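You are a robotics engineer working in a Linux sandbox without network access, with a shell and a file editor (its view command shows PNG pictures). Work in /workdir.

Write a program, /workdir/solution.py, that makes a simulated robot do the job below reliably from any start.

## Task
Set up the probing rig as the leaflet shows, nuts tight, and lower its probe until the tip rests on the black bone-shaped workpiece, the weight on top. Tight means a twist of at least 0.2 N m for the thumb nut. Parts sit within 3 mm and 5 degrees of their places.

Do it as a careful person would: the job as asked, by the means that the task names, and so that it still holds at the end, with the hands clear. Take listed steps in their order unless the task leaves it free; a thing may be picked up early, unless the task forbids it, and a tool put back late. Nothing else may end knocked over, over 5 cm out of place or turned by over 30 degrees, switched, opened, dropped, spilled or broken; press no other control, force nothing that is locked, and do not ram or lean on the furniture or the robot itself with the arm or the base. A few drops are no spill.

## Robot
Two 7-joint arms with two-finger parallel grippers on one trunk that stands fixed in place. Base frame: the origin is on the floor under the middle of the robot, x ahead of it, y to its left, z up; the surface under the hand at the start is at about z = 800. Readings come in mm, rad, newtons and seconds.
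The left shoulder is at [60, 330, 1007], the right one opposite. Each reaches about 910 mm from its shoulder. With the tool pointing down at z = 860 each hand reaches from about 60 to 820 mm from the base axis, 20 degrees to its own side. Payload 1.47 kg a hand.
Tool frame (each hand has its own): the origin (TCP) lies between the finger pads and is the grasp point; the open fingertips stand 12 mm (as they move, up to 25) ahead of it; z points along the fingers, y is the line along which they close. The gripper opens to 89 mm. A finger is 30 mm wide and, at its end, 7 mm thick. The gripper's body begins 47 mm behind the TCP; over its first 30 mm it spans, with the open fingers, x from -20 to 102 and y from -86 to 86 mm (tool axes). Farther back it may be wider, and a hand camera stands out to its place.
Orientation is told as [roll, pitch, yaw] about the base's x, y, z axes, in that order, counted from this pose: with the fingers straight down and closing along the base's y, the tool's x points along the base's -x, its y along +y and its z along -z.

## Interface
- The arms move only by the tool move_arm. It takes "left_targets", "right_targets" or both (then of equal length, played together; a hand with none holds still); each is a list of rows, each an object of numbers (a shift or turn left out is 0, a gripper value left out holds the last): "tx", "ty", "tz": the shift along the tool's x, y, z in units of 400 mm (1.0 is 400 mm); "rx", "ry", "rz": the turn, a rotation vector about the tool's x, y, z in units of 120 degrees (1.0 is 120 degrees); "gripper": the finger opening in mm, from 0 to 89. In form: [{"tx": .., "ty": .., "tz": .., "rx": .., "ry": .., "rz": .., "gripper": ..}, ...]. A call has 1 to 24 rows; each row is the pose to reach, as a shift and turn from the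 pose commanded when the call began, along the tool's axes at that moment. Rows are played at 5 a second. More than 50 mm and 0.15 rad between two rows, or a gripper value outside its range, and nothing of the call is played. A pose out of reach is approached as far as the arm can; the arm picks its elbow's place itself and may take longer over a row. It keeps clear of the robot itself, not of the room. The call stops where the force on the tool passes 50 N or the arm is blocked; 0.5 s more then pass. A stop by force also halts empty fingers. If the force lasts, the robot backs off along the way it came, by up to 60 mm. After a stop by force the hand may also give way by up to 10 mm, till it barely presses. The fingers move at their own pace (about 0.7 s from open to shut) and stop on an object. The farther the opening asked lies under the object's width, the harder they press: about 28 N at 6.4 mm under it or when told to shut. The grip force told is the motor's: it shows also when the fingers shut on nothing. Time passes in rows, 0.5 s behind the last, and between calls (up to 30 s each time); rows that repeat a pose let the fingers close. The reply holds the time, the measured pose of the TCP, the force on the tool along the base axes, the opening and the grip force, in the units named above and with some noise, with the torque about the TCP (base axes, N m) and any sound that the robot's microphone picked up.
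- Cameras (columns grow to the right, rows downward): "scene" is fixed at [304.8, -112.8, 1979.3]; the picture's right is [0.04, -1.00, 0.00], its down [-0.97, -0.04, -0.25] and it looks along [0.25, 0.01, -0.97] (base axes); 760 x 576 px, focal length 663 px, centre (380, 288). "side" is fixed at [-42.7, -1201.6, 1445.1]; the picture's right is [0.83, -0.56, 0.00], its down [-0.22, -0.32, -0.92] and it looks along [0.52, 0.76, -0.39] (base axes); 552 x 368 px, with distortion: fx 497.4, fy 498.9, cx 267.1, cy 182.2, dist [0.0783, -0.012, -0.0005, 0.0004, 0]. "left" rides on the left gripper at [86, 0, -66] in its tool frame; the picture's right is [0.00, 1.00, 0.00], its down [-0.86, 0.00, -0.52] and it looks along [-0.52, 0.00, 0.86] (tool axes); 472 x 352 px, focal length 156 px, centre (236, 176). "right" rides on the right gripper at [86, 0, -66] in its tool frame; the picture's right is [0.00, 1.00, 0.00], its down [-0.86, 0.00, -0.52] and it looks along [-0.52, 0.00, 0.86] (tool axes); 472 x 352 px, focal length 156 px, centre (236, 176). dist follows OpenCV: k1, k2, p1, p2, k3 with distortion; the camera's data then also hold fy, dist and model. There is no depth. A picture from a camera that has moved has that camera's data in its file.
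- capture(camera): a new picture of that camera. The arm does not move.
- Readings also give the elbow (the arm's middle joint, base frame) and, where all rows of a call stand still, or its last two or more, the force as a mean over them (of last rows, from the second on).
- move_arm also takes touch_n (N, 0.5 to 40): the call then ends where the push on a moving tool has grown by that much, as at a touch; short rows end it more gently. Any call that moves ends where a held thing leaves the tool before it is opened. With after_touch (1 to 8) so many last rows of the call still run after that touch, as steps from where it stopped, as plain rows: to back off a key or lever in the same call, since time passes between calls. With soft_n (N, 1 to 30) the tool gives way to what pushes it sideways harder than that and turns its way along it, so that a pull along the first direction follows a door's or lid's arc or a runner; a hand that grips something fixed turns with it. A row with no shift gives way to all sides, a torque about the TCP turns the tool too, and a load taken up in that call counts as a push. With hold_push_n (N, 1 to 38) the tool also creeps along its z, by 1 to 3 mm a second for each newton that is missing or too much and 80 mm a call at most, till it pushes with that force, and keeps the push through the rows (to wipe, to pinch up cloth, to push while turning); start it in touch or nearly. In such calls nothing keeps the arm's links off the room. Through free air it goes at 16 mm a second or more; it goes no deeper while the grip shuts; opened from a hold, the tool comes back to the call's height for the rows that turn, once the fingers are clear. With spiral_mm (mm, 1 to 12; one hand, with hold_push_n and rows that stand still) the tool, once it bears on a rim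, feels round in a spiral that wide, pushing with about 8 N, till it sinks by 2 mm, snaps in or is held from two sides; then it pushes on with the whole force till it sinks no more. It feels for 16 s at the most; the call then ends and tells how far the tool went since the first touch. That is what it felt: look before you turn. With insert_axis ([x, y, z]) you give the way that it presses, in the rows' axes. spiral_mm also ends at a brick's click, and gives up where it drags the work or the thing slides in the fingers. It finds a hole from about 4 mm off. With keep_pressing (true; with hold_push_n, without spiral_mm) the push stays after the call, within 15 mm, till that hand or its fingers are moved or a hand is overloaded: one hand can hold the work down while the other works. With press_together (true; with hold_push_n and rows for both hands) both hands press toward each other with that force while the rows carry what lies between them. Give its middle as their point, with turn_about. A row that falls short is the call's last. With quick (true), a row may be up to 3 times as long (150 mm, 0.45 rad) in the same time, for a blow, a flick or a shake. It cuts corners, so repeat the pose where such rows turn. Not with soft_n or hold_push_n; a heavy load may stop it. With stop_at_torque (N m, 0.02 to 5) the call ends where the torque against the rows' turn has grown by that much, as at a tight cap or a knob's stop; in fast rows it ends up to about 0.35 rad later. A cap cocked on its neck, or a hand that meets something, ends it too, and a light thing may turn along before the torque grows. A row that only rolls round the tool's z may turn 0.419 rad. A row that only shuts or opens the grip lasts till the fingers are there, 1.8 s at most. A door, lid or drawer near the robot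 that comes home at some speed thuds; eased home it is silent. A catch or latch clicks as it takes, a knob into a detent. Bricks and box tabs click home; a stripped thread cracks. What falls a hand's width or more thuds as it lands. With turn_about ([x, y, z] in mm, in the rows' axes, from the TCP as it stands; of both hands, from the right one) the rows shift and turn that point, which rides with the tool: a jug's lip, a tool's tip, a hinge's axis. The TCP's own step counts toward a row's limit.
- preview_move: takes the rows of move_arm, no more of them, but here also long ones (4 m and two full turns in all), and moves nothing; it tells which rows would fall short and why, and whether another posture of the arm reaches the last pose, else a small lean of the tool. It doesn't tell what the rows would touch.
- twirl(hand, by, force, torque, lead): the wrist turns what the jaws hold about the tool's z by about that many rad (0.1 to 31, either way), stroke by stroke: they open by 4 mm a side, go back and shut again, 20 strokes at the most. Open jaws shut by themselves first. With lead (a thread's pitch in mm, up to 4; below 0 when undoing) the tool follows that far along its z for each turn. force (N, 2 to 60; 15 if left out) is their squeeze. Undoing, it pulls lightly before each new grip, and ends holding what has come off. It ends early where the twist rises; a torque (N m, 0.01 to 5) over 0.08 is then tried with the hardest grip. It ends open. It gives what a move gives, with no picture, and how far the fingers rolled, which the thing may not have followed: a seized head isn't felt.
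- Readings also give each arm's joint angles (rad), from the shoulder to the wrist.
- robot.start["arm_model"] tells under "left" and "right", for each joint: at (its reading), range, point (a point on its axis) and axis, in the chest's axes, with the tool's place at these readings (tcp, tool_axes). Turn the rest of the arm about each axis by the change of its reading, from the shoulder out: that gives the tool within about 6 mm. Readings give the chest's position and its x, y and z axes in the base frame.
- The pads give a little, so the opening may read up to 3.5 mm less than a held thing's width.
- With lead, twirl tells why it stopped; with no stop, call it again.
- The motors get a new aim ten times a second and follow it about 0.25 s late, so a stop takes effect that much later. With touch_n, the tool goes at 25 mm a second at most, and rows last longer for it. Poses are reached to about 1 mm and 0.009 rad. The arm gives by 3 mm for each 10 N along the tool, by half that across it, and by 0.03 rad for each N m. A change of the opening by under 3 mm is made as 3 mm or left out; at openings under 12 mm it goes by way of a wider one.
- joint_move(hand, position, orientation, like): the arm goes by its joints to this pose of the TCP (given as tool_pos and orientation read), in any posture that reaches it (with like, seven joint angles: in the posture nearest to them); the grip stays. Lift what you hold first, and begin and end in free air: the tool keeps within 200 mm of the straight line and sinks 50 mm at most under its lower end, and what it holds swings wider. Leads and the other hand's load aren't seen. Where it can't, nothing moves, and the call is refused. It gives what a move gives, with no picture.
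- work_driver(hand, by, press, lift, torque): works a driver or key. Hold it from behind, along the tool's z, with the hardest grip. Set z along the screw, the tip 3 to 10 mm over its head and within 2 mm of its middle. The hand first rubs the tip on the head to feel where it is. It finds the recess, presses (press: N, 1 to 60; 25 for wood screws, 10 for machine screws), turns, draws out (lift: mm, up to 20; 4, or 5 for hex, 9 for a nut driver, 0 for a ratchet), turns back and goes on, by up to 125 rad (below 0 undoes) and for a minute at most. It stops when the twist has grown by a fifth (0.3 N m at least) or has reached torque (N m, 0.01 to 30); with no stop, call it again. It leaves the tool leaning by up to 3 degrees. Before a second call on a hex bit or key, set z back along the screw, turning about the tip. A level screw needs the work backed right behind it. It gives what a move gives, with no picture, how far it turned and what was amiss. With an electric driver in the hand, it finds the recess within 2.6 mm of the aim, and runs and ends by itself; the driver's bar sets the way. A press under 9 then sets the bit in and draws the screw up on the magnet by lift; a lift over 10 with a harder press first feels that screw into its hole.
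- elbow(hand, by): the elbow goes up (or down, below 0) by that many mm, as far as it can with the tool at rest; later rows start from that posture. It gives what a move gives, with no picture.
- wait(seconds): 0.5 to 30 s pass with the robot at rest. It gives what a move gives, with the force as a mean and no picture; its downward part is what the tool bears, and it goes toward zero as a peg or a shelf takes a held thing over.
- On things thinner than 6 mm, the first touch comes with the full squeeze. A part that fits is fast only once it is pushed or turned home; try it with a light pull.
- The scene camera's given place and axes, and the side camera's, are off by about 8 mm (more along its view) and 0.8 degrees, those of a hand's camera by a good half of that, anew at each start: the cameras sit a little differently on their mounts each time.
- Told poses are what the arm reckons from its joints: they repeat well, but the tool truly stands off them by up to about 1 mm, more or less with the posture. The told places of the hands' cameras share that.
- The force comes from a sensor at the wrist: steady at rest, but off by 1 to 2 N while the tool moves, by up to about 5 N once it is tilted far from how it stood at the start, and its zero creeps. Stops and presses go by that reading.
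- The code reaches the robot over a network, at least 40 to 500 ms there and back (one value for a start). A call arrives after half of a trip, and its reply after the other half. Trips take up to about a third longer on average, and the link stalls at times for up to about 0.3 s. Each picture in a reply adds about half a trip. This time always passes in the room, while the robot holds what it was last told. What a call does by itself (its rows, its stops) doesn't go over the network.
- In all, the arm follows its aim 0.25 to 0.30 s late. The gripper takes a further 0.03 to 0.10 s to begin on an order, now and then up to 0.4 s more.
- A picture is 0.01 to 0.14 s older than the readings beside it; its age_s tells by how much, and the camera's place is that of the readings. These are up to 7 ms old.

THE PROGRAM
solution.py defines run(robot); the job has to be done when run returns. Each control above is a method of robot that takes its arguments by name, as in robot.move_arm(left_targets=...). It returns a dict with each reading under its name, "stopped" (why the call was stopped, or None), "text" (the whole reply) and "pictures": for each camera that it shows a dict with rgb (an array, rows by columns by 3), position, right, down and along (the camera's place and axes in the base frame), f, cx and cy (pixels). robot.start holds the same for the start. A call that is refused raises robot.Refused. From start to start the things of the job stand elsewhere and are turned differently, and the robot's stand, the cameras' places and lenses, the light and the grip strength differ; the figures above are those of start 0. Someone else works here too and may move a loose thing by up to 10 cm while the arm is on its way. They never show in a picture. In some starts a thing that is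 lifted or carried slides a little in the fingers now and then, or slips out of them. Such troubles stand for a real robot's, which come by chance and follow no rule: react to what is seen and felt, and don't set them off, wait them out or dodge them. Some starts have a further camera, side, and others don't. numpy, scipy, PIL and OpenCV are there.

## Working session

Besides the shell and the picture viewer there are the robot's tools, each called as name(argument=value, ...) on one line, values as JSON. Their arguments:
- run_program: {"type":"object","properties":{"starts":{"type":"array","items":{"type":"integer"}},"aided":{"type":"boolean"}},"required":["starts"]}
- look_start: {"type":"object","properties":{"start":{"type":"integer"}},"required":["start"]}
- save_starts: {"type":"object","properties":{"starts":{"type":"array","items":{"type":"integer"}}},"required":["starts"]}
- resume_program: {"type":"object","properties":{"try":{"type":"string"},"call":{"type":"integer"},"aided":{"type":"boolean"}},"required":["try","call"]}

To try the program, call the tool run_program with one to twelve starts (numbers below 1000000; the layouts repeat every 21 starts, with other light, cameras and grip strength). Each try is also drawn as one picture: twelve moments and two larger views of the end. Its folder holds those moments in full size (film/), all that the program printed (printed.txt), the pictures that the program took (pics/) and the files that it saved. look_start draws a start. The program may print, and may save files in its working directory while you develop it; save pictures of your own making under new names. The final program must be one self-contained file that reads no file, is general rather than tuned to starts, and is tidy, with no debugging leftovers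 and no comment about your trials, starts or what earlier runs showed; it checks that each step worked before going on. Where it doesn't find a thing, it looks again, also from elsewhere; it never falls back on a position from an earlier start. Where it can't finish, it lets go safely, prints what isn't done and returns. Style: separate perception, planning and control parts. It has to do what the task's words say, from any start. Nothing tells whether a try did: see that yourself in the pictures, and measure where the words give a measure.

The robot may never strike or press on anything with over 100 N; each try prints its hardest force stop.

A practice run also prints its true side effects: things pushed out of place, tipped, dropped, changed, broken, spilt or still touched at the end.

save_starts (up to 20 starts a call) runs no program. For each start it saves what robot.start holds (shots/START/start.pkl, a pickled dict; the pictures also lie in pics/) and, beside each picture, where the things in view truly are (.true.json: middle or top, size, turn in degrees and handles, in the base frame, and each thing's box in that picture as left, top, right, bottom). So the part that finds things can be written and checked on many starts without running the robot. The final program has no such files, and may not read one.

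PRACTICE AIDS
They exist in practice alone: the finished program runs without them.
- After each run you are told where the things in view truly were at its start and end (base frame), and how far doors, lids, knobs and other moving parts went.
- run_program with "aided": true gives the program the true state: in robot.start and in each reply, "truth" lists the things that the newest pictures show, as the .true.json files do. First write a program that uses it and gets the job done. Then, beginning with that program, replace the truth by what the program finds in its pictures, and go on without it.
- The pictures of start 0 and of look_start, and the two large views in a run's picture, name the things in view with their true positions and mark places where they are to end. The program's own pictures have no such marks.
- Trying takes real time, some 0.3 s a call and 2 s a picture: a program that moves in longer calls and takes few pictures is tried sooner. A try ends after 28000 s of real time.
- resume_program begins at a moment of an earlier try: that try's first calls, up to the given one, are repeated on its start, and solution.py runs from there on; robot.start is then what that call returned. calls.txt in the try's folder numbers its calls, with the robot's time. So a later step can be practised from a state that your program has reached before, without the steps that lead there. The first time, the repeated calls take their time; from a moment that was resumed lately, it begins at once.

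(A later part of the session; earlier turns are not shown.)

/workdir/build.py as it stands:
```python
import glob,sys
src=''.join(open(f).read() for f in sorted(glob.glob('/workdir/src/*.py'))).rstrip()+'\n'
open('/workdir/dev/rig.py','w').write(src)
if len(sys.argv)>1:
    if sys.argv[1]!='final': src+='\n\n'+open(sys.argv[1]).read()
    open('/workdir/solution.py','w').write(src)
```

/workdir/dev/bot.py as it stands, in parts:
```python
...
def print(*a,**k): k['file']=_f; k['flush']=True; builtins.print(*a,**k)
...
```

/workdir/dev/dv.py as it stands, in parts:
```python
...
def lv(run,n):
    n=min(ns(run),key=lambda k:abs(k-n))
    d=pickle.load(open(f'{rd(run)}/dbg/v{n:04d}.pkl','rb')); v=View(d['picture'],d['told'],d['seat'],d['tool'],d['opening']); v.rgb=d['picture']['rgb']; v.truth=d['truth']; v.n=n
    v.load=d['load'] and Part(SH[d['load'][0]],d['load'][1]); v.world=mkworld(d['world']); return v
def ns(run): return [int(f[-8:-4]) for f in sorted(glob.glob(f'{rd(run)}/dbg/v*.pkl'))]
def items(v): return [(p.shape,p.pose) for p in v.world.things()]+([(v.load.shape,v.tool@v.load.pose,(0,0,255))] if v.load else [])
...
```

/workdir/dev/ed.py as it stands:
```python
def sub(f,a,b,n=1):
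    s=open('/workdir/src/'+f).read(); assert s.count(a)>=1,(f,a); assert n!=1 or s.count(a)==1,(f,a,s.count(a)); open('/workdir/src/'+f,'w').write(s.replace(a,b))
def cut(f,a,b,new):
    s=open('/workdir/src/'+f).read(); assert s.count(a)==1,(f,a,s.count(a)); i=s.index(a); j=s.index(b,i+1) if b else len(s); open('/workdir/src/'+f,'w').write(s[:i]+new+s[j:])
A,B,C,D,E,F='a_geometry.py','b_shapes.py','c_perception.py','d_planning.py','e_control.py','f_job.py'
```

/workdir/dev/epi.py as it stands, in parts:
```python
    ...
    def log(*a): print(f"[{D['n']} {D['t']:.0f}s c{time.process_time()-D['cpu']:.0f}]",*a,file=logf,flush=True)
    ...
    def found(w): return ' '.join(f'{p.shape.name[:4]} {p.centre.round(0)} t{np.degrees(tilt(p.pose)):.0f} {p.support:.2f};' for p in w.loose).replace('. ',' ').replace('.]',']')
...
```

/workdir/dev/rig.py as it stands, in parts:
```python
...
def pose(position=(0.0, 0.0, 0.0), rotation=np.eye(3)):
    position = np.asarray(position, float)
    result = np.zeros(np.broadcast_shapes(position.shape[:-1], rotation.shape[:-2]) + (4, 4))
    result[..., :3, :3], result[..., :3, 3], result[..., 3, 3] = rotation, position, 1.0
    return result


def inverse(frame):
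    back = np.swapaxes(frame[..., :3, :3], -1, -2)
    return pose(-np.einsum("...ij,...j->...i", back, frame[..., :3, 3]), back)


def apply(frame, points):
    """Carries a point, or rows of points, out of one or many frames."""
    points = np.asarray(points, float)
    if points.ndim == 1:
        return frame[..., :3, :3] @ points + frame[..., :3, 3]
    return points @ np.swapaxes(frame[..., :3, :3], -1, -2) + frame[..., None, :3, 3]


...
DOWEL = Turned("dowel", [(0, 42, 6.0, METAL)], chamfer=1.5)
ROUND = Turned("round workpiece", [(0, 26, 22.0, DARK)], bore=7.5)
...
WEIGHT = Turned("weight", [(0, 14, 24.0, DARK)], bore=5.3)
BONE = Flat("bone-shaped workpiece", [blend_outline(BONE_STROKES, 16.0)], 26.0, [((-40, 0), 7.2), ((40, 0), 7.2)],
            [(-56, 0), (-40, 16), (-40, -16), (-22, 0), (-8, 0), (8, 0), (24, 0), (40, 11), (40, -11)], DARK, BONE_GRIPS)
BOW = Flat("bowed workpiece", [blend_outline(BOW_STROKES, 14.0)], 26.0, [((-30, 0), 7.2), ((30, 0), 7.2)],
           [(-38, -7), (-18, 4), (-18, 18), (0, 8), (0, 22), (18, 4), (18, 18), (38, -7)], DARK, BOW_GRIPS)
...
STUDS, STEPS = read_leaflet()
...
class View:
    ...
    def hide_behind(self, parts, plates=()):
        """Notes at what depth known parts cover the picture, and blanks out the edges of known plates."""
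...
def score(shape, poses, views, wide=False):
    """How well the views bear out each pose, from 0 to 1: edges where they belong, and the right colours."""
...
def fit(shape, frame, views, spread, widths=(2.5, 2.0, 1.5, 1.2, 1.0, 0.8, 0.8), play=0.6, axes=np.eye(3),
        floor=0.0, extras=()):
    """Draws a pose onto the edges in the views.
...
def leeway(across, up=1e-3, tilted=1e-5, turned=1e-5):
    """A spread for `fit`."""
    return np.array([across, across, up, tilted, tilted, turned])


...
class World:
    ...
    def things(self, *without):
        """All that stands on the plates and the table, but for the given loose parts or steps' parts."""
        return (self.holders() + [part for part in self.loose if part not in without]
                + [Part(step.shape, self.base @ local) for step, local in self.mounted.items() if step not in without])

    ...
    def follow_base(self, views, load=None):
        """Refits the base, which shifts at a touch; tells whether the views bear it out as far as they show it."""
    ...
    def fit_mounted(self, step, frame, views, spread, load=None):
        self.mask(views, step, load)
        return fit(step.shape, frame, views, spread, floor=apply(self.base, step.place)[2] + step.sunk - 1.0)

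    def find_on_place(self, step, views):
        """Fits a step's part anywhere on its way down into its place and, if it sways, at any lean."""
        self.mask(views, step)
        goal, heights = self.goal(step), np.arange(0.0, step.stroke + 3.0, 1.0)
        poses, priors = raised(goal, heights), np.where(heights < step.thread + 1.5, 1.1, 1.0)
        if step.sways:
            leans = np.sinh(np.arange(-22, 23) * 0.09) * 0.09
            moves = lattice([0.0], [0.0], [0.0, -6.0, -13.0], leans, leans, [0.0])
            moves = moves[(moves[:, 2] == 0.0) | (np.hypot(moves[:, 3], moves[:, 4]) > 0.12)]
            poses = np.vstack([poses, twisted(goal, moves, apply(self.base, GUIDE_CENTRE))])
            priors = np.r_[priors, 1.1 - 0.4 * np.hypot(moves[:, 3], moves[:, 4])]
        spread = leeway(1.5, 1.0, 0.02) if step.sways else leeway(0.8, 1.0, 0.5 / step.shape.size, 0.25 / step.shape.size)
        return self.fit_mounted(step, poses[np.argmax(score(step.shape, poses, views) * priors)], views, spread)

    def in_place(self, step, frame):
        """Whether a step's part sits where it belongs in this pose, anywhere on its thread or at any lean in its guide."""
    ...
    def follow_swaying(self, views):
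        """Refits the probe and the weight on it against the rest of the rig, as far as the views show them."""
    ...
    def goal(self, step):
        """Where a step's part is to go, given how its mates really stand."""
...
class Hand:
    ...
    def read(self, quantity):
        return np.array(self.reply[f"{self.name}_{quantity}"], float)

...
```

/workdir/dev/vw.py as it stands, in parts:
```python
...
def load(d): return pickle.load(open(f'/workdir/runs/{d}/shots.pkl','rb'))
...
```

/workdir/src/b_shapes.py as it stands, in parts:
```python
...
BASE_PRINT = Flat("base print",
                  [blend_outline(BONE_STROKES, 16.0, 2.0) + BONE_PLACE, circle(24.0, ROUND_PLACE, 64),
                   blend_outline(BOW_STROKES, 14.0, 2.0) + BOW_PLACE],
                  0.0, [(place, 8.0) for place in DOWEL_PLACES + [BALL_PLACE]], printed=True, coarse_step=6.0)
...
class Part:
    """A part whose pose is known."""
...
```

```bash
cd /workdir; python3 build.py >/dev/null; cd dev; cat > p1.py <<'X'
from dv import *
import re
res={}
for d in sorted(glob.glob('/workdir/runs/03[46]_*')):
    run=os.path.basename(d); L=open(d+'/log.txt').read().split('\n'); N=ns(run)
    for l in L:
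        m=re.match(r'\[(\d+) .*=== STEP (\d+)',l)
        if not m or not 1<=int(m[2])<=9: continue
        n=int(m[1]); i=int(m[2]); k=max(j for j,x in enumerate(N) if x<=n)
        V=[lv(run,x) for x in N[k-1:k+1]]; w=V[-1].world
        w.mounted[STEPS[i-1]]=inverse(w.base)@w.goal(STEPS[i-1])
        for j in range(i,9):
            s=STEPS[j]
            if all(mm in w.mounted for mm in s.mates):
                f=w.find_on_place(s,V)
                if f.seen>(40 if s.shape is DOWEL else 150): res.setdefault(s.shape.name,[]).append((round(f.support,2),int(f.seen),bool(w.in_place(s,f.pose)),run,n))
for k,v in res.items():
    v.sort(reverse=True); print(k,len(v),'median',v[len(v)//2][0],[x[:3] for x in v[:6]],[x for x in v if x[2]][:3])
X
time python3 p1.py
```

```text
dowel 153 median 0.07 [(np.float64(0.15), 220, False), (np.float64(0.15), 64, True), (np.float64(0.13), 150, False), (np.float64(0.13), 132, False), (np.float64(0.12), 140, False), (np.float64(0.12), 138, True)] [(np.float64(0.15), 64, True, '034_start106', 242), (np.float64(0.12), 138, True, '034_start135', 248), (np.float64(0.12), 107, True, '034_start136', 184)]
bone-shaped workpiece 119 median 0.12 [(np.float64(0.32), 181, True), (np.float64(0.23), 296, False), (np.float64(0.23), 256, True), (np.float64(0.23), 193, False), (np.float64(0.2), 253, True), (np.float64(0.2), 236, False)] [(np.float64(0.32), 181, True, '034_start104', 503), (np.float64(0.23), 256, True, '036_start147', 376), (np.float64(0.2), 253, True, '036_start158', 579)]
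datum ball 90 median 0.07 [(np.float64(0.23), 180, False), (np.float64(0.22), 190, True), (np.float64(0.13), 157, False), (np.float64(0.12), 556, True), (np.float64(0.12), 241, True), (np.float64(0.12), 196, True)] [(np.float64(0.22), 190, True, '036_start153', 401), (np.float64(0.12), 556, True, '034_start104', 503), (np.float64(0.12), 241, True, '034_start135', 248)]
bowed workpiece 53 median 0.13 [(np.float64(0.37), 293, False), (np.float64(0.26), 174, False), (np.float64(0.26), 161, False), (np.float64(0.24), 543, False), (np.float64(0.21), 245, False), (np.float64(0.18), 593, False)] [(np.float64(0.17), 410, True, '034_start135', 333), (np.float64(0.16), 334, True, '036_start164', 306), (np.float64(0.16), 325, True, '034_start106', 438)]
round workpiece 19 median 0.1 [(np.float64(0.3), 263, False), (np.float64(0.15), 235, False), (np.float64(0.14), 168, True), (np.float64(0.13), 214, True), (np.float64(0.12), 288, False), (np.float64(0.11), 256, True)] [(np.float64(0.14), 168, True, '034_start131', 319), (np.float64(0.13), 214, True, '036_start147', 321), (np.float64(0.11), 256, True, '036_start150', 282)]
real	0m27.786s
user	0m28.528s
sys	0m0.281s
```

```bash
cd /workdir/dev; cat > p2.py <<'X'
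from dv import *
import re
def hidden(w,step,frame,views):
    fits=[]
    for cover in ([],[Part(step.shape,frame)]):
        for view in views: view.hide_behind(w.things(step)+cover)
        fits.append(fit(BASE_PRINT,w.base,views,leeway(0.3),(1.0,0.8)))
    a,b=fits
    return (a.support*(a.seen+30)-b.support*(b.seen+30))/(a.seen-b.seen+1e-6),a.seen-b.seen
res={}
for d in sorted(glob.glob('/workdir/runs/03[46]_*')):
    run=os.path.basename(d); L=open(d+'/log.txt').read().split('\n'); N=ns(run)
    for l in L:
        m=re.match(r'\[(\d+) .*=== STEP (\d+)',l)
        if not m or not 3<=int(m[2])<=8: continue
        n=int(m[1]); i=int(m[2]); k=max(j for j,x in enumerate(N) if x<=n)
        V=[lv(run,x) for x in N[k-1:k+1]]; w=V[-1].world
        for j in range(i-1,8):
            s=STEPS[j]
            if j>=5 and all(mm in w.mounted for mm in s.mates):
                f=w.find_on_place(s,V)
                if f.seen>150:
                    h,n_=hidden(w,s,f.pose,V)
                    res.setdefault((s.shape.name,j==i-1),[]).append((round(float(h),2),int(n_),round(float(f.support),2)))
            if j==i-1: w.mounted[s]=inverse(w.base)@w.goal(s)
for k,v in res.items():
    v.sort(); print(k,len(v),'median',v[len(v)//2],v[:4],v[-4:],'min n',min(x[1] for x in v))
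X
time python3 p2.py; grep -n "cue" ../src/b_shapes.py | head -20
```

```text
('bone-shaped workpiece', False) 99 median (0.9, 623, 0.07) [(0.64, 260, 0.13), (0.65, 277, 0.07), (0.74, 168, 0.12), (0.75, 369, 0.12)] [(0.94, 395, 0.09), (0.94, 637, 0.14), (0.94, 823, 0.07), (0.95, 143, 0.19)] min n 126
('bowed workpiece', False) 53 median (0.89, 461, 0.14) [(0.61, 249, 0.15), (0.74, 273, 0.11), (0.75, 16, 0.37), (0.77, 239, 0.13)] [(0.92, 423, 0.14), (0.92, 558, 0.12), (0.93, 228, 0.13), (0.93, 254, 0.15)] min n 16
('round workpiece', False) 19 median (0.86, 173, 0.15) [(0.7, 83, 0.04), (0.77, 106, 0.09), (0.78, 120, 0.05), (0.83, 138, 0.09)] [(0.92, 127, 0.1), (0.92, 137, 0.13), (0.94, 128, 0.05), (0.95, 134, 0.09)] min n 83
('round workpiece', True) 19 median (0.1, 157, 0.44) [(0.06, 145, 0.6), (0.07, 152, 0.42), (0.08, 151, 0.56), (0.08, 153, 0.46)] [(0.13, 165, 0.53), (0.13, 167, 0.4), (0.14, 151, 0.61), (0.15, 160, 0.4)] min n 144
('bowed workpiece', True) 20 median (0.28, 414, 0.45) [(0.15, 324, 0.46), (0.21, 410, 0.54), (0.23, 379, 0.63), (0.24, 351, 0.57)] [(0.34, 388, 0.52), (0.35, 420, 0.49), (0.36, 375, 0.57), (0.36, 405, 0.46)] min n 324
('bone-shaped workpiece', True) 20 median (0.28, 455, 0.35) [(0.15, 508, 0.33), (0.15, 538, 0.65), (0.17, 575, 0.35), (0.2, 514, 0.47)] [(0.34, 433, 0.54), (0.35, 465, 0.48), (0.35, 534, 0.49), (0.37, 508, 0.48)] min n 406
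58:        self.cue = max(section[3] for section in sections)
144:    cue = DARK
real	0m20.424s
user	0m21.100s
sys	0m0.273s
```

```bash
cd /workdir; PYTHONPATH=dev python3 - <<'X'
from ed import *
sub(C,'''        return self.fit_mounted(step, poses[np.argmax(score(step.shape, poses, views) * priors)], views, spread)
''','''        found = self.fit_mounted(step, poses[np.argmax(score(step.shape, poses, views) * priors)], views, spread)
        if step.shape in WORKPIECES:
            found.support += 0.4 * (0.5 - self._print_showing(step, found.pose, views))
        return found

    def _print_showing(self, step, frame, views):
        """How much of the base's print shows, from 0 to 1, where a step's part would hide it in this pose."""
        fits = []
        for cover in ([], [Part(step.shape, frame)]):
            for view in views:
                view.hide_behind(self.things(step) + cover)
            fits.append(fit(BASE_PRINT, self.base, views, leeway(0.3), (1.0, 0.8)))
        bare, covered = fits
        shown = bare.support * (bare.seen + 30.0) - covered.support * (covered.seen + 30.0)
        return np.clip((shown + 10.0) / (max(bare.seen - covered.seen, 0.0) + 20.0), 0.0, 1.0)
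''')
X
cat src/b_shapes.py | sed -n 1,377p
```

```text
# ======================================================================================================================
# Shapes of the parts, the bench and the hand
# ======================================================================================================================

METAL, DARK, RED, BRASS, BLUE = range(5)


@dataclass
class Marks:
    """What a shape shows to each of N eyes: M edge points with direction and visible length, and K colour spots."""

    points: np.ndarray
    tangents: np.ndarray
    lengths: np.ndarray
    spots: np.ndarray
    spot_weights: np.ndarray
    tones: np.ndarray


@dataclass
class Grip:
    """A line along a part's z on which the pads can close, across the part's y after a turn by `angle`."""

    place: tuple
    angle: float
    width: float
    low: float
    high: float
    most_lean: float
    price: float = 0.0


class Turned:
    """A body of revolution about z with its foot at the origin: sections (low, high, radius, tone) and a ball."""

    printed = False
    round = True
    ELEVATIONS = np.radians(np.arange(-87.5, 88.0, 5.0))

    def __init__(self, name, sections, bore=0.0, ball=None, anchor=None, chamfer=0.0):
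        self.name, self.bore, self.ball = name, bore, ball
        self.reversible = len(sections) == 1
        self.sections = [(low + chamfer, high - chamfer, radius - chamfer / 6, tone)
                         for low, high, radius, tone in sections]
        self.solids = [section[:3] for section in sections]
        self.pieces = [prism(circle(radius, count=16), a, b) for low, high, radius in self.solids
                       for a, b in itertools.pairwise(spaced(low, high, 9.0))]
        if ball:
            centre, radius, _ = ball
            self.solids.append((centre - 0.55 * radius, centre + 0.55 * radius, 0.9 * radius))
            self.pieces.append(np.vstack([at_height(circle(radius * np.cos(a), count=12), centre + radius * np.sin(a))
                                          for a in np.radians([-80, -40, 0, 40, 80])]))
        self.skin = np.unique(np.vstack(self.pieces), axis=0)
        self.height = self.skin[:, 2].max()
        self.radius = max(solid[2] for solid in self.solids)
        self.anchor = np.array([0.0, 0.0, anchor or self.height / 2])
        self.size = max(self.height / 2, self.radius)
        self.cue = max(section[3] for section in sections)
        widest = [solid for solid in self.solids if solid[2] == self.radius]
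        self.grips = [Grip((0.0, 0.0), 0.0, 2 * self.radius, widest[0][0], widest[-1][1], 1.75 if self.reversible else np.pi)]
        self.core = np.vstack([at_height(circle(0.6 * radius, count=4), z) for low, high, radius in self.solids
                               for z in spaced(low + 2.0, high - 2.0, 6.0)])
        views = [self._seen_from(self.anchor + 170.0 * np.array([np.cos(e), 0.0, np.sin(e)]), self.size / 3.5)
                 for e in self.ELEVATIONS]
        self.table = [np.float32([view[k] for view in views]) for k in range(5)]
        self.tones = views[0][5]

    def contains(self, points):
        radii, heights = np.hypot(points[:, 0], points[:, 1]), points[:, 2]
        return np.any([(heights > low + 1.5) & (heights < high - 1.5) & (radii < radius - 1.5)
                       for low, high, radius in self.solids], 0)

    def marks(self, eyes, fine):
        azimuth = np.arctan2(eyes[:, 1], eyes[:, 0])
        reach = np.hypot(eyes[:, 0], eyes[:, 1])
        if fine:
            *arrays, tones = self._seen_from(np.array([reach[0], 0.0, eyes[0, 2]]), 1.8)
            points, tangents, lengths, spots, weights = (array[None] for array in arrays)
        else:
            elevation = np.arctan2(eyes[:, 2] - self.anchor[2], reach)
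            index = np.clip((elevation / np.pi + 0.5) * len(self.ELEVATIONS), 0, len(self.ELEVATIONS) - 1).astype(int)
            points, tangents, lengths, spots, weights = (array[index] for array in self.table)
            tones = self.tones
        spin = np.zeros((len(eyes), 3, 3), np.float32)
        spin[:, 0, 0] = spin[:, 1, 1] = np.cos(azimuth)
        spin[:, 0, 1], spin[:, 1, 0], spin[:, 2, 2] = np.sin(azimuth), -np.sin(azimuth), 1.0
        return Marks(points @ spin, tangents @ spin, lengths, spots @ spin, weights, tones)

    def _seen_from(self, eye, step):
        """Rims, limbs and colour spots as seen from an eye in the x-z plane."""
        edges, spots = [], []

        def add_ring(height, radius, shown=True):
            ring = circle(1.0, count=max(8, 2 * int(np.pi * radius / step)))
            edges.append((at_height(ring * radius, height), at_height(ring[:, ::-1] * [-1, 1], 0.0),
                          np.full(len(ring), shown * 2 * np.pi * radius / len(ring))))

        for height, radius in sorted({(z, r) for low, high, r, _ in self.sections for z in (low, high)}):
            add_ring(height, radius)
        if self.bore:
            add_ring(self.sections[-1][1], self.bore, eye[2] > self.height)
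            add_ring(0.0, self.bore, eye[2] < 0.0)
        for low, high, radius, tone in self.sections:
            count = max(1, int(round((high - low) / step)))
            heights = low + (np.arange(count) + 0.5) * (high - low) / count
            grazing = np.arccos(min(1.0, radius / max(eye[0], 1e-6)))
            for side in (-1.0, 1.0):
                limb = np.tile([radius * np.cos(grazing), side * radius * np.sin(grazing)], (count, 1))
                edges.append((np.c_[limb, heights], np.tile(UP, (count, 1)),
                              np.full(count, (grazing > 0.3) * (high - low) / count)))
            wall = radius * np.array([[0.87, -0.5], [0.87, 0.5]])
            face = circle(0.75 * radius, count=4)
            spots += [(p, tone, radius * (high - low)) for p in at_height(wall, (low + high) / 2)]
            spots += [(p, tone, radius * radius * 0.8) for p in at_height(face, high if eye[2] > high else low)]
        if self.ball:
            height, radius, tone = self.ball
            sight = unit(eye - height * UP)
            plane = np.array([[0.0, 1.0, 0.0], np.cross(sight, [0.0, 1.0, 0.0])])
            ring = circle(1.0, count=max(8, 2 * int(np.pi * radius / step)))
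            edges.append((height * UP + radius * ring @ plane, (ring[:, ::-1] * [-1, 1]) @ plane,
                          np.full(len(ring), 2 * np.pi * radius / len(ring))))
            spots.append((height * UP + radius * sight, tone, np.pi * radius * radius))
        points, tangents, lengths = (np.concatenate(column) for column in zip(*edges))
        places, tones, areas = (np.array(column) for column in zip(*spots))
        return points, tangents, lengths * self._open(points, eye), places, areas * self._open(places, eye), tones

    def _open(self, points, eye):
        """Which points the body itself does not hide from the eye."""
        rays = eye - points
        rise = np.where(np.abs(rays[:, 2]) < 1e-6, 1e-6, rays[:, 2])
        nearest = -np.sum(points[:, :2] * rays[:, :2], 1) / (np.sum(rays[:, :2] ** 2, 1) + 1e-9)
        hidden = np.zeros(len(points), bool)
        for low, high, radius, *_ in self.sections + self.solids[len(self.sections):]:
            first, last = np.sort([(low + 0.1 - points[:, 2]) / rise, (high - 0.1 - points[:, 2]) / rise], axis=0)
            closest = points[:, :2] + np.clip(nearest, np.maximum(first, 0.0), last)[:, None] * rays[:, :2]
            hidden |= (last > 0.0) & (np.hypot(*closest.T) < radius - 0.1)
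        return ~hidden


class Flat:
    """Outlines drawn up along z from the origin, with round holes (centre, radius) through them."""

    round = False
    cue = DARK

    def __init__(self, name, outlines, height, holes=(), spots=(), tone=METAL, grips=(), reversible=False,
                 printed=False, coarse_step=8.0):
        self.name, self.outlines, self.height, self.holes = name, outlines, height, holes
        self.grips, self.reversible, self.printed = grips, reversible, printed
        corners = np.vstack(outlines)
        self.anchor = np.r_[(corners.min(0) + corners.max(0)) / 2, height / 2]
        self.size, self.breadth = np.ptp(corners, axis=0).max() / 2, np.ptp(corners[:, 1])
        self.spots = at_height(np.reshape(spots, (-1, 2)), height)
        self.tones = np.full(len(self.spots), tone)
        self.core = self.spots - height / 2 * UP
        self.edges = {False: self._edges(coarse_step, bool(grips)), True: self._edges(2.5, not printed)}
        rim = np.vstack([walk(outline, 2.5)[0] for outline in outlines])
        self.skin = prism(rim, 0.0, height)
        cuts = spaced(corners[:, 0].min(), corners[:, 0].max(), 8.0)
        self.pieces = [prism(rim[(rim[:, 0] > a - 2.6) & (rim[:, 0] < b + 2.6)], 0.0, height)
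                       for a, b in itertools.pairwise(cuts)] if holes else [prism(corners, 0.0, height)]

    def _edges(self, step, with_foot):
        """Rows of point, direction, length, whether the edge lies at the foot, and whether it is on an outline."""
        loops = [(outline, True) for outline in self.outlines]
        loops += [(circle(radius, centre), False) for centre, radius in self.holes]
        rows = []
        for (loop, outer), at_foot in itertools.product(loops, (False, True)[:1 + with_foot]):
            points, tangents, length = walk(loop, step)
            rows.append(np.c_[at_height(points, 0.0 if at_foot else self.height), at_height(tangents, 0.0),
                              np.tile([length, at_foot, outer], (len(points), 1))])
        return np.float32(np.vstack(rows))

    def contains(self, points):
        outline = np.float32(self.outlines[0])
        return np.array([1.5 < z < self.height - 1.5 and cv2.pointPolygonTest(outline, (x, y), True) > 1.5
                         for x, y, z in points.tolist()])

    def marks(self, eyes, fine):
        edges = self.edges[fine]
        points, tangents, lengths = edges[:, :3], edges[:, 3:6], edges[:, 6]
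        shown = np.where(edges[:, 7] > 0.0, eyes[:, 2:] < 0.0, eyes[:, 2:] > self.height)
        spots = self.spots[None]
        if fine or self.grips:
            walls = np.cross(tangents, np.float32(UP)) * edges[:, 8:]
            shown |= eyes @ walls.T - np.sum(points * walls, 1) > 0.1 * np.linalg.norm(eyes, axis=1, keepdims=True)
            spots = spots + np.outer(np.clip(eyes[:, 2] - self.height, -self.height, 0.0), UP)[:, None]
        return Marks(points[None], tangents[None], lengths * shown, spots, np.ones((1, len(self.spots))), self.tones)


BONE_STROKES = [((-40, 0), (-40, 0), 24.0), ((-40, 0), (40, 0), 11.0), ((40, 0), (40, 0), 16.0)]
BOW_SPINE = [(-30.0, 0.0), (-17.4, 10.1), (0.0, 14.9), (17.4, 10.1), (30.0, 0.0)]
BOW_STROKES = [(a, b, 14.5) for a, b in itertools.pairwise(BOW_SPINE)]
BRIDGE_OUTLINE = np.vstack([circle(5.0, corner, 16)[np.arange(4 * k, 4 * k + 5) % 16]
                            for k, corner in enumerate([(112, 12), (-112, 12), (-112, -12), (112, -12)])])

BONE_GRIPS = [Grip((7.5, 0.0), 0.0, 22.0, 0.0, 26.0, 0.45)] + [
    Grip((-40.0, 0.0), angle, 48.0, 0.0, 26.0, 0.55, 2.0) for angle in np.radians([-25, 0, 25])]
BOW_GRIPS = [Grip((0.0, 11.4), 0.0, 36.0, 0.0, 26.0, 0.1)] + [
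    Grip((23.0 * side, 3.0), -0.5 * side, 33.0, 0.0, 26.0, 0.35, 3.0) for side in (-1, 1)]
BRIDGE_GRIPS = [Grip((x, 0.0), 0.0, 34.0, 0.0, 12.0, 0.3, (x / 25) ** 2) for x in np.arange(-60.0, 61.0, 20.0)]

DOWEL = Turned("dowel", [(0, 42, 6.0, METAL)], chamfer=1.5)
ROUND = Turned("round workpiece", [(0, 26, 22.0, DARK)], bore=7.5)
BALL = Turned("datum ball", [(0, 11, 6.0, METAL), (11, 25, 11.0, METAL), (25, 37, 3.5, METAL)], ball=(46, 10.0, METAL))
COLUMN = Turned("column", [(0, 72, 11.0, METAL)], bore=5.0)
NUT = Turned("thumb nut", [(0, 5.5, 7.0, BRASS), (5.5, 16, 13.5, BRASS)], bore=4.0)
BUSH = Turned("guide bush", [(0, 11, 8.0, RED), (11, 25, 14.0, RED)], bore=5.8)
PROBE = Turned("probe", [(10, 85, 5.0, METAL), (85, 101, 11.0, DARK), (101, 106.3, 21.0, METAL), (106.3, 124, 21.0, BLUE),
                         (124, 130, 21.0, METAL), (130, 147, 4.8, METAL)], ball=(3, 3.0, RED), anchor=115)
WEIGHT = Turned("weight", [(0, 14, 24.0, DARK)], bore=5.3)
BONE = Flat("bone-shaped workpiece", [blend_outline(BONE_STROKES, 16.0)], 26.0, [((-40, 0), 7.2), ((40, 0), 7.2)],
            [(-56, 0), (-40, 16), (-40, -16), (-22, 0), (-8, 0), (8, 0), (24, 0), (40, 11), (40, -11)], DARK, BONE_GRIPS)
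BOW = Flat("bowed workpiece", [blend_outline(BOW_STROKES, 14.0)], 26.0, [((-30, 0), 7.2), ((30, 0), 7.2)],
           [(-38, -7), (-18, 4), (-18, 18), (0, 8), (0, 22), (18, 4), (18, 18), (38, -7)], DARK, BOW_GRIPS)
BRIDGE = Flat("bridge", [BRIDGE_OUTLINE], 12.0, [((-100, 0), 5.0), ((0, 0), 8.5), ((100, 0), 5.0)],
              [(x, y) for x in (-75, -30, 30, 75) for y in (-9, 9)], METAL, BRIDGE_GRIPS, reversible=True,
              coarse_step=14.0)

# The base's frame has its origin in the middle of its top face.
BASE_THICKNESS, HOLE_DEPTH, STUD_HEIGHT = 18.0, 12.0, 98.0
BONE_PLACE, BOW_PLACE, ROUND_PLACE, BALL_PLACE = (0.0, 40.0), (-62.0, -52.0), (32.0, -45.0), (98.0, -45.0)
DOWEL_PLACES = [(-40.0, 40.0), (40.0, 40.0), (-92.0, -52.0), (-32.0, -52.0), ROUND_PLACE]
STUD_PLACES, GUIDE_CENTRE = [(-100.0, 40.0), (100.0, 40.0)], (*BONE_PLACE, 85.0)
BASE_OUTLINE = rectangle(-125, 125, -85, 85)
BASE = Flat("base", [BASE_OUTLINE], BASE_THICKNESS, spots=lattice([-110, -70, 0, 75, 110], [-70, 0, 75]), tone=DARK)
STUD = Turned("stud", [(0, STUD_HEIGHT, 4.0, METAL)])
BASE_PRINT = Flat("base print",
                  [blend_outline(BONE_STROKES, 16.0, 2.0) + BONE_PLACE, circle(24.0, ROUND_PLACE, 64),
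                   blend_outline(BOW_STROKES, 14.0, 2.0) + BOW_PLACE],
                  0.0, [(place, 8.0) for place in DOWEL_PLACES + [BALL_PLACE]], printed=True, coarse_step=6.0)


@dataclass(eq=False)
class Step:
    """A part's place in the base's frame, how far it goes down into that place, how much of it is then out of sight,
    the earlier parts that it goes onto, how much of its way down it has to be screwed, and whether it then sways
    about the middle of the guide bush."""

    shape: object
    place: tuple
    stroke: float
    sunk: float = 0.0
    mates: tuple = ()
    thread: float = 0.0
    sways: bool = False


def read_leaflet():
    """The base's two studs, and the steps of the leaflet in their order."""
    studs = tuple(Step(STUD, (*place, 0.0), 0.0) for place in STUD_PLACES)
    dowels = [Step(DOWEL, (*place, -HOLE_DEPTH), HOLE_DEPTH, HOLE_DEPTH) for place in DOWEL_PLACES]
    workpieces = [Step(shape, (*place, 0.0), DOWEL.height - HOLE_DEPTH, mates=tuple(mates)) for shape, place, mates
                  in ((ROUND, ROUND_PLACE, dowels[4:]), (BOW, BOW_PLACE, dowels[2:4]), (BONE, BONE_PLACE, dowels[:2]))]
    ball = Step(BALL, (*BALL_PLACE, -11.0), 11.0, 11.0)
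    columns = [Step(COLUMN, stud.place, STUD_HEIGHT, mates=(stud,)) for stud in studs]
    bridge = Step(BRIDGE, (*BONE_PLACE, 72.0), STUD_HEIGHT - 72.0, mates=studs)
    nuts = [Step(NUT, (*stud.place[:2], 84.0), STUD_HEIGHT - 84.0, mates=(stud,), thread=7.5) for stud in studs]
    bush = Step(BUSH, (*BONE_PLACE, 73.0), 11.0, 11.0, (bridge,))
    probe = Step(PROBE, (*BONE_PLACE, BONE.height), 98.0 - BONE.height, mates=(bush,), sways=True)
    weight = Step(WEIGHT, (*BONE_PLACE, BONE.height + 130.3), 18.0, mates=(probe,), sways=True)
    return studs, [*dowels, *workpieces, ball, *columns, bridge, *nuts, bush, probe, weight]


STUDS, STEPS = read_leaflet()
TRAY_PARTS = [(BONE, BOW, ROUND, BALL, DOWEL), (PROBE, BRIDGE, WEIGHT, BUSH, NUT, COLUMN)]
PART_SHAPES = (BONE, BOW, PROBE, BRIDGE, ROUND, WEIGHT, BUSH, NUT, COLUMN, BALL, DOWEL)
THREAD_PITCH, TIGHT = 1.25, 0.2

# The bench's frame has its origin on the table top, midway between the places of the two trays.
TABLE_LEVEL, TRAY_HEIGHT = 800.0, 6.0
TRAY_PLACES = [(0.0, 300.0), (0.0, -300.0)]
TRAY_OUTLINE = rectangle(-105, 105, -140, 140)
BOARD_OUTLINE = rectangle(135, 435, -143, 307) @ about("z", -0.0215)[:2, :2] + [7.7, -2.5]
TABLE_OUTLINE = rectangle(-380, 450, -625, 760)
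TRAY = Flat("tray", [TRAY_OUTLINE], TRAY_HEIGHT, coarse_step=14.0)
BOARD = Flat("breadboard", [BOARD_OUTLINE], 14.5, coarse_step=14.0)
BENCH = Flat("bench", [TRAY_OUTLINE + place for place in TRAY_PLACES] + [BOARD_OUTLINE], TRAY_HEIGHT,
             spots=lattice([160, 200], [-110, 80, 270]), tone=DARK, coarse_step=30.0)
PLATE = Flat("steel plate", [rectangle(-20, 312, 483, 775)], 16.0)
BENCH_CLUTTER = ([prism(rectangle(200, 435, -143, 210), 15.0, 95.0)]
                 + [prism(circle(19.0, (x, 513), 12), 16.0, 34.0) for x in (5, 288)]
                 + [prism(rectangle(x, x + 8, -590, -158), 0.0, min(300.0, (x - 142) * 1.9)) for x in range(150, 330, 8)])
SOCKET = Turned("socket", [(0, 8, 10.0, METAL)], bore=6.8)
TUBE = Turned("tube", [(0, 42, 9.5, METAL)], bore=6.0)
PEG = Turned("peg", [(0, 12, 4.0, METAL)])
REST = Flat("rest", [rectangle(-22, 22, -5, 5)], 10.0)
TUBE_PLACE = (0.0, 70.0)
TRAY_HOLDERS = [[(SOCKET, (-70.0, y)) for y in range(-108, 109, 54)] + [(SOCKET, (-5.0, 30.0))],
                [(TUBE, TUBE_PLACE), (PEG, (0.0, -40.0)), (PEG, (0.0, -100.0)), (PEG, (-70.0, -15.0)),
                 (REST, (75.0, -65.0)), (REST, (75.0, 65.0))]]

CAMERA_PLACE = np.array([86.0, 0.0, -66.0])


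def finger_reach(opening):
    """How far the fingertips stand ahead of the tool's origin."""
    return np.sqrt(55.0 ** 2 - (opening / 2 - 9.0) ** 2) - 30.0


def both_sides(boxes):
    return boxes + [(x, (-y[1], -y[0]), z) for x, y, z in boxes]


def finger_boxes(opening):
    """Pads, finger backs and knuckles as (x, y, z) ranges in the tool's frame."""
    tip, half = finger_reach(opening), opening / 2
    return both_sides([((-15, 15), (half, half + 7), (tip - 12, tip)), ((-15, 15), (half, half + 14), (tip - 50, tip - 12)),
                       ((-14, 14), (half, half + 26), (tip - 62, tip - 42))])


def housing_boxes(opening):
    """Finger links, gripper body, connector, camera and wrist as (x, y, z) ranges in the tool's frame."""
    return both_sides([((-10, 10), (opening / 2, 56 + 0.37 * opening), (-88, finger_reach(opening) - 58))]) + [
        ((-24, 32), (-54, 54), (-90, -46)), ((-35, 38), (-52, 52), (-160, -90)), ((-60, -25), (-25, 25), (-122, -80)),
        ((72, 114), (-19, 19), (-100, -60)), ((33, 80), (-7, 7), (-130, -88)), ((-42, 42), (-45, 45), (-230, -160))]


def box_skin(boxes, step):
    """Points on the faces of boxes."""
    skins = []
    for box in boxes:
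        points = lattice(*[spaced(low, high, step) for low, high in box])
        skins.append(points[np.any((points == np.min(box, 1)) | (points == np.max(box, 1)), axis=1)])
    return np.vstack(skins)


@dataclass(eq=False)
class Part:
    """A part whose pose is known."""

    shape: object
    pose: np.ndarray
    support: float = 1.0
    examined: bool = False

    @property
    def centre(self):
        return apply(self.pose, self.shape.anchor)

    @property
    def skin(self):
        return apply(self.pose, self.shape.skin)

    def pieces(self):
        return [apply(self.pose, piece) for piece in self.shape.pieces]


class Terrain:
    """A height map of convex pieces on the table."""

    CELL, CORNER, SHAPE = 1.5, np.array([100.0, -800.0]), (640, 1120)

    def __init__(self, floor, pieces):
        self.floor = floor
        self.maps = {0.0: np.full(self.SHAPE, floor, np.float32)}
        for piece in sorted(pieces, key=lambda corners: corners[:, 2].max()):
            cells = np.int32(np.rint((piece[:, 1::-1] - self.CORNER[::-1]) / self.CELL * 16))
            cv2.fillConvexPoly(self.maps[0.0], cv2.convexHull(cells), float(piece[:, 2].max()), shift=4)

    def height(self, points, margin=0.0):
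        """The greatest height within `margin` of each point or, for a margin below zero, the least."""
        if margin not in self.maps:
            step = min(margin, 7.5)
            self.height(np.zeros((1, 3)), margin - step)
            reach = np.arange(-int(abs(step) / self.CELL), int(abs(step) / self.CELL) + 1) * self.CELL
            disc = np.uint8(np.hypot(*np.meshgrid(reach, reach)) <= abs(step) + 0.3)
            self.maps[margin] = (cv2.dilate if step > 0.0 else cv2.erode)(self.maps[margin - step], disc)
        row, column = (np.clip((points[..., k] - self.CORNER[k]) / self.CELL + 0.5, 0, self.SHAPE[k] - 1).astype(np.int32)
                       for k in range(2))
        return self.maps[margin].ravel()[row * self.SHAPE[1] + column]

    def headroom(self, points, margin):
        """How far each set of points stays above everything within `margin` of it."""
        return np.min(points[..., 2] - self.height(points, margin), -1)
```

```bash
cd /workdir; PYTHONPATH=dev python3 - <<'X'
from ed import *
sub(B,'''PART_SHAPES = (BONE''','''WORKPIECES = (ROUND, BOW, BONE)
PART_SHAPES = (BONE''')
X
python3 build.py; cd dev; cat > w4.py <<'X'
from dv import *
E=pickle.load(open('wev.pkl','rb'))
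PR,WE,BU,BR=STEPS[15],STEPS[16],STEPS[14],STEPS[11]
rows=[]
for run,n,N,B,TT in E:
    V=[lv(run,m) for m in N]; w=V[-1].world
    for s in (PR,WE):
        if s not in w.mounted: w.mounted[s]=inverse(w.base)@w.goal(s)
    loc=lambda k:(apply(inverse(B),TT[k])-[0,40,0])[:2]
    w.follow_base(V); w.follow_swaying(V)
    est=lambda s,p:(apply(w.mounted[s],p)-[0,40,0])[:2]
    rows.append(dict(run=run[-3:],n=n,tw=loc('probe weight'),tp=loc('plunger probe'),tb=loc('guide bush'),tbr=loc('probe bridge'),ew=est(WE,WEIGHT.anchor),tip=est(PR,[0,0,3.]),at=est(PR,[0,0,65.]),eb=est(BU,[0,0,18.]),ebr=est(BR,[0,0,6.]),tilt=w.mounted[PR][:2,2]))
pickle.dump(rows,open('wrows.pkl','wb'))
for r in rows: print(r['run'],r['n'],*[f'{k} {r[k].round(1)}' for k in('tw','ew','tip','at','eb','ebr','tbr')],'tilt',np.degrees(r['tilt']).round(1),'err',(r['ew']-r['tw']).round(1))
X
python3 w4.py | sed 's/\[ */[/g; s/  */ /g' | awk 'NR%2==1'
```

```text
147 829 tw [-1.9 -4.2] ew [-1.9 -4.6] tip [0.7 1.6] at [-0.5 -1.3] eb [0.3 -0.3] ebr [0.5 -0.6] tbr [-0.1 -0.1] tilt [-1.1 -2.6] err [0. -0.4]
147 898 tw [2.1 -2.9] ew [0.8 -3.3] tip [-0.2 0.7] at [0.3 -1.2] eb [0.3 -0.3] ebr [0.5 -0.6] tbr [-0. 0.] tilt [0.4 -1.7] err [-1.2 -0.4]
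147 967 tw [-2. -1.1] ew [-2.8 -1.2] tip [0.9 -0.1] at [-0.8 -0.6] eb [0.3 -0.3] ebr [0.5 -0.6] tbr [-0. 0.] tilt [-1.6 -0.5] err [-0.8 -0.2]
147 1036 tw [2.9 2.1] ew [2.4 1.9] tip [-0.6 -0.8] at [0.8 0.5] eb [0.3 -0.3] ebr [0.5 -0.6] tbr [-0. 0.] tilt [1.3 1.1] err [-0.5 -0.2]
148 931 tw [-4.1 1. ] ew [-4.1 1.7] tip [0.7 0.4] at [-1.6 1. ] eb [0. 0.2] ebr [0.1 0.6] tbr [-0.1 -0. ] tilt [-2. 0.6] err [-0.1 0.8]
148 1006 tw [0.9 1. ] ew [1.1 2.1] tip [-0.6 0.4] at [0.2 1.2] eb [0. 0.2] ebr [0.1 0.6] tbr [-0.1 -0. ] tilt [0.7 0.7] err [0.1 1.2]
148 1081 tw [-0.1 -2. ] ew [0.1 -2.3] tip [0.4 0.8] at [0.3 -0.6] eb [0. 0.2] ebr [0.1 0.6] tbr [-0.1 -0. ] tilt [-0.2 -1.3] err [0.1 -0.2]
148 1156 tw [-3.1 -0. ] ew [-2.6 1. ] tip [0.2 -0.4] at [-1.1 0.2] eb [0. 0.2] ebr [0.1 0.6] tbr [-0.1 -0. ] tilt [-1.2 0.6] err [0.4 1. ]
149 912 tw [2.7 2.2] ew [3.3 2.6] tip [-1.4 -0.6] at [0.8 0.9] eb [-0.2 -0.5] ebr [-0.2 -0.1] tbr [-0.8 -0. ] tilt [2. 1.4] err [0.7 0.4]
149 985 tw [-3. -2.9] ew [-2.3 -2.6] tip [0.3 1.5] at [-0.9 -0.4] eb [-0.2 -0.5] ebr [-0.2 -0.1] tbr [-0.8 -0. ] tilt [-1.1 -1.8] err [0.7 0.3]
149 1058 tw [-1.1 -2.3] ew [-0.7 -2.3] tip [-0.1 0.8] at [-0.4 -0.6] eb [-0.2 -0.5] ebr [-0.2 -0.1] tbr [-0.8 -0. ] tilt [-0.2 -1.3] err [0.4 -0.1]
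149 1131 tw [2. 0.9] ew [2.3 1.2] tip [-0.6 0.1] at [0.7 0.6] eb [-0.2 -0.5] ebr [-0.2 -0.1] tbr [-0.8 -0. ] tilt [1.2 0.5] err [0.2 0.3]
150 808 tw [1.2 -3.4] ew [1.1 -3.7] tip [-1.1 1.8] at [-0.1 -0.7] eb [-0.4 0.4] ebr [-0.5 0.5] tbr [-0.2 0.8] tilt [0.9 -2.4] err [-0.2 -0.3]
150 875 tw [0.4 -2.3] ew [-0.1 -2.7] tip [-1. 1.9] at [-0.6 -0.2] eb [-0.4 0.4] ebr [-0.5 0.5] tbr [-0.2 0.8] tilt [0.4 -2. ] err [-0.5 -0.4]
150 942 tw [1.7 -1.4] ew [1.2 -1.7] tip [-1.4 1.7] at [-0.2 0.1] eb [-0.4 0.4] ebr [-0.5 0.5] tbr [-0.1 0.8] tilt [1.1 -1.5] err [-0.5 -0.3]
150 1009 tw [2. 1.5] ew [0.6 1.2] tip [-0.7 1.6] at [-0.1 1.4] eb [-0.4 0.4] ebr [-0.5 0.5] tbr [-0.1 0.8] tilt [0.6 -0.2] err [-1.5 -0.3]
153 1005 tw [2. 0.4] ew [2.7 1.6] tip [-1.7 0.4] at [0.3 1. ] eb [-0.4 0.4] ebr [0.2 0.2] tbr [-0. -0.4] tilt [1.9 0.5] err [0.6 1.1]
153 1078 tw [2.7 -4.5] ew [3.2 -4. ] tip [-2.6 3.4] at [0.1 0. ] eb [-0.4 0.4] ebr [0.2 0.2] tbr [0. -0.3] tilt [2.5 -3.2] err [0.5 0.6]
153 1148 tw [1.9 -2.5] ew [1.5 -1. ] tip [-1.5 1.3] at [-0.1 0.2] eb [-0.4 0.4] ebr [0.2 0.2] tbr [0. -0.3] tilt [1.3 -1. ] err [-0.4 1.5]
154 1060 tw [1.3 -4.9] ew [0.6 -4.4] tip [-0.7 0.8] at [-0.1 -1.6] eb [0.8 -1.3] ebr [0.4 -0.6] tbr [0. -1.] tilt [0.5 -2.2] err [-0.7 0.5]
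154 1128 tw [3.1 -2.8] ew [3. -3.1] tip [-1.9 1.2] at [0.4 -0.8] eb [0.8 -1.3] ebr [0.4 -0.6] tbr [0. -1.] tilt [2.1 -1.8] err [-0.2 -0.3]
154 1197 tw [4.1 -1.7] ew [3.3 -1.5] tip [-1.4 0.7] at [0.8 -0.3] eb [0.8 -1.3] ebr [0.4 -0.6] tbr [0. -1.] tilt [2. -0.9] err [-0.7 0.3]
154 1266 tw [3. 0.2] ew [2.6 0.7] tip [-1. -0.1] at [0.7 0.3] eb [0.8 -1.3] ebr [0.4 -0.6] tbr [0. -1.] tilt [1.6 0.4] err [-0.4 0.5]
154 1335 tw [2. -0.8] ew [2.2 -1.1] tip [-0.8 0.5] at [0.6 -0.2] eb [0.8 -1.3] ebr [0.4 -0.6] tbr [0. -1.] tilt [1.3 -0.7] err [0.2 -0.3]
158 1063 tw [-1.7 3.5] ew [-1.5 2.9] tip [0.1 -0.5] at [-0.6 1.1] eb [-0.5 0.2] ebr [-0.5 0.1] tbr [-0.3 -0.2] tilt [-0.7 1.4] err [0.2 -0.6]
158 1132 tw [-0.8 3.9] ew [-1.4 3.3] tip [0. -1.] at [-0.6 1. ] eb [-0.5 0.2] ebr [-0.5 0.1] tbr [-0.3 -0.2] tilt [-0.6 1.8] err [-0.6 -0.6]
158 1201 tw [0.4 -2.1] ew [0.5 -2.5] tip [-0.5 0.6] at [-0.1 -0.8] eb [-0.5 0.2] ebr [-0.5 0.1] tbr [-0.3 -0.2] tilt [0.4 -1.4] err [0. -0.4]
159 787 tw [-1.6 -2.4] ew [-2.6 -1.6] tip [0.9 0.3] at [-0.7 -0.5] eb [0.4 0.1] ebr [0.1 -0.3] tbr [0.7 -0.9] tilt [-1.5 -0.8] err [-1. 0.9]
159 856 tw [2. 0.9] ew [2. 1.5] tip [-0.2 0. ] at [0.8 0.7] eb [0.4 0.1] ebr [0.1 -0.3] tbr [0.6 -0.9] tilt [1. 0.6] err [0. 0.6]
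159 925 tw [2.5 -1.3] ew [1.7 -0.7] tip [0.1 0.4] at [0.8 -0.1] eb [0.4 0.1] ebr [0.1 -0.3] tbr [0.6 -0.9] tilt [0.7 -0.5] err [-0.8 0.6]
159 994 tw [-0.3 -0.7] ew [-0.7 0.4] tip [-0.1 0.4] at [-0.4 0.4] eb [0.4 0.1] ebr [0.1 -0.3] tbr [0.7 -0.9] tilt [-0.2 0. ] err [-0.4 1.1]
162 932 tw [0.4 2.1] ew [0.6 1.7] tip [1. -0.5] at [0.8 0.5] eb [0.7 -0.9] ebr [0.6 -0.4] tbr [0.2 -0.9] tilt [-0.2 1. ] err [0.2 -0.4]
162 1001 tw [-1.7 1.3] ew [-0.8 1.2] tip [1.4 -0.1] at [0.4 0.5] eb [0.7 -0.9] ebr [0.6 -0.4] tbr [0.2 -0.9] tilt [-0.9 0.6] err [0.9 -0.1]
162 1070 tw [-1.8 0.3] ew [-1. 0.6] tip [1.2 -0. ] at [0.2 0.3] eb [0.7 -0.9] ebr [0.6 -0.4] tbr [0.2 -0.9] tilt [-0.9 0.3] err [0.7 0.3]
164 892 tw [-1.9 1.1] ew [-2.2 2.1] tip [0.4 0.6] at [-0.8 1.3] eb [-0.6 -0.9] ebr [-0.4 0.1] tbr [-0.1 -0.1] tilt [-1.1 0.6] err [-0.3 1. ]
164 963 tw [-1.8 2.1] ew [-1.9 2.2] tip [0.1 -0.8] at [-0.8 0.6] eb [-0.6 -0.9] ebr [-0.4 0.1] tbr [-0.1 -0.1] tilt [-0.9 1.3] err [-0.1 0.1]
164 1034 tw [-2.3 -1.9] ew [-2. -1.8] tip [-0.1 -0.1] at [-1. -0.9] eb [-0.6 -0.9] ebr [-0.4 0.1] tbr [-0.1 -0.1] tilt [-0.8 -0.7] err [0.3 0.1]
164 1105 tw [1.2 1.7] ew [1.5 1.9] tip [-1. -0.6] at [0.2 0.5] eb [-0.6 -0.9] ebr [-0.4 0.1] tbr [-0.1 -0.1] tilt [1.1 1.1] err [0.4 0.2]
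```

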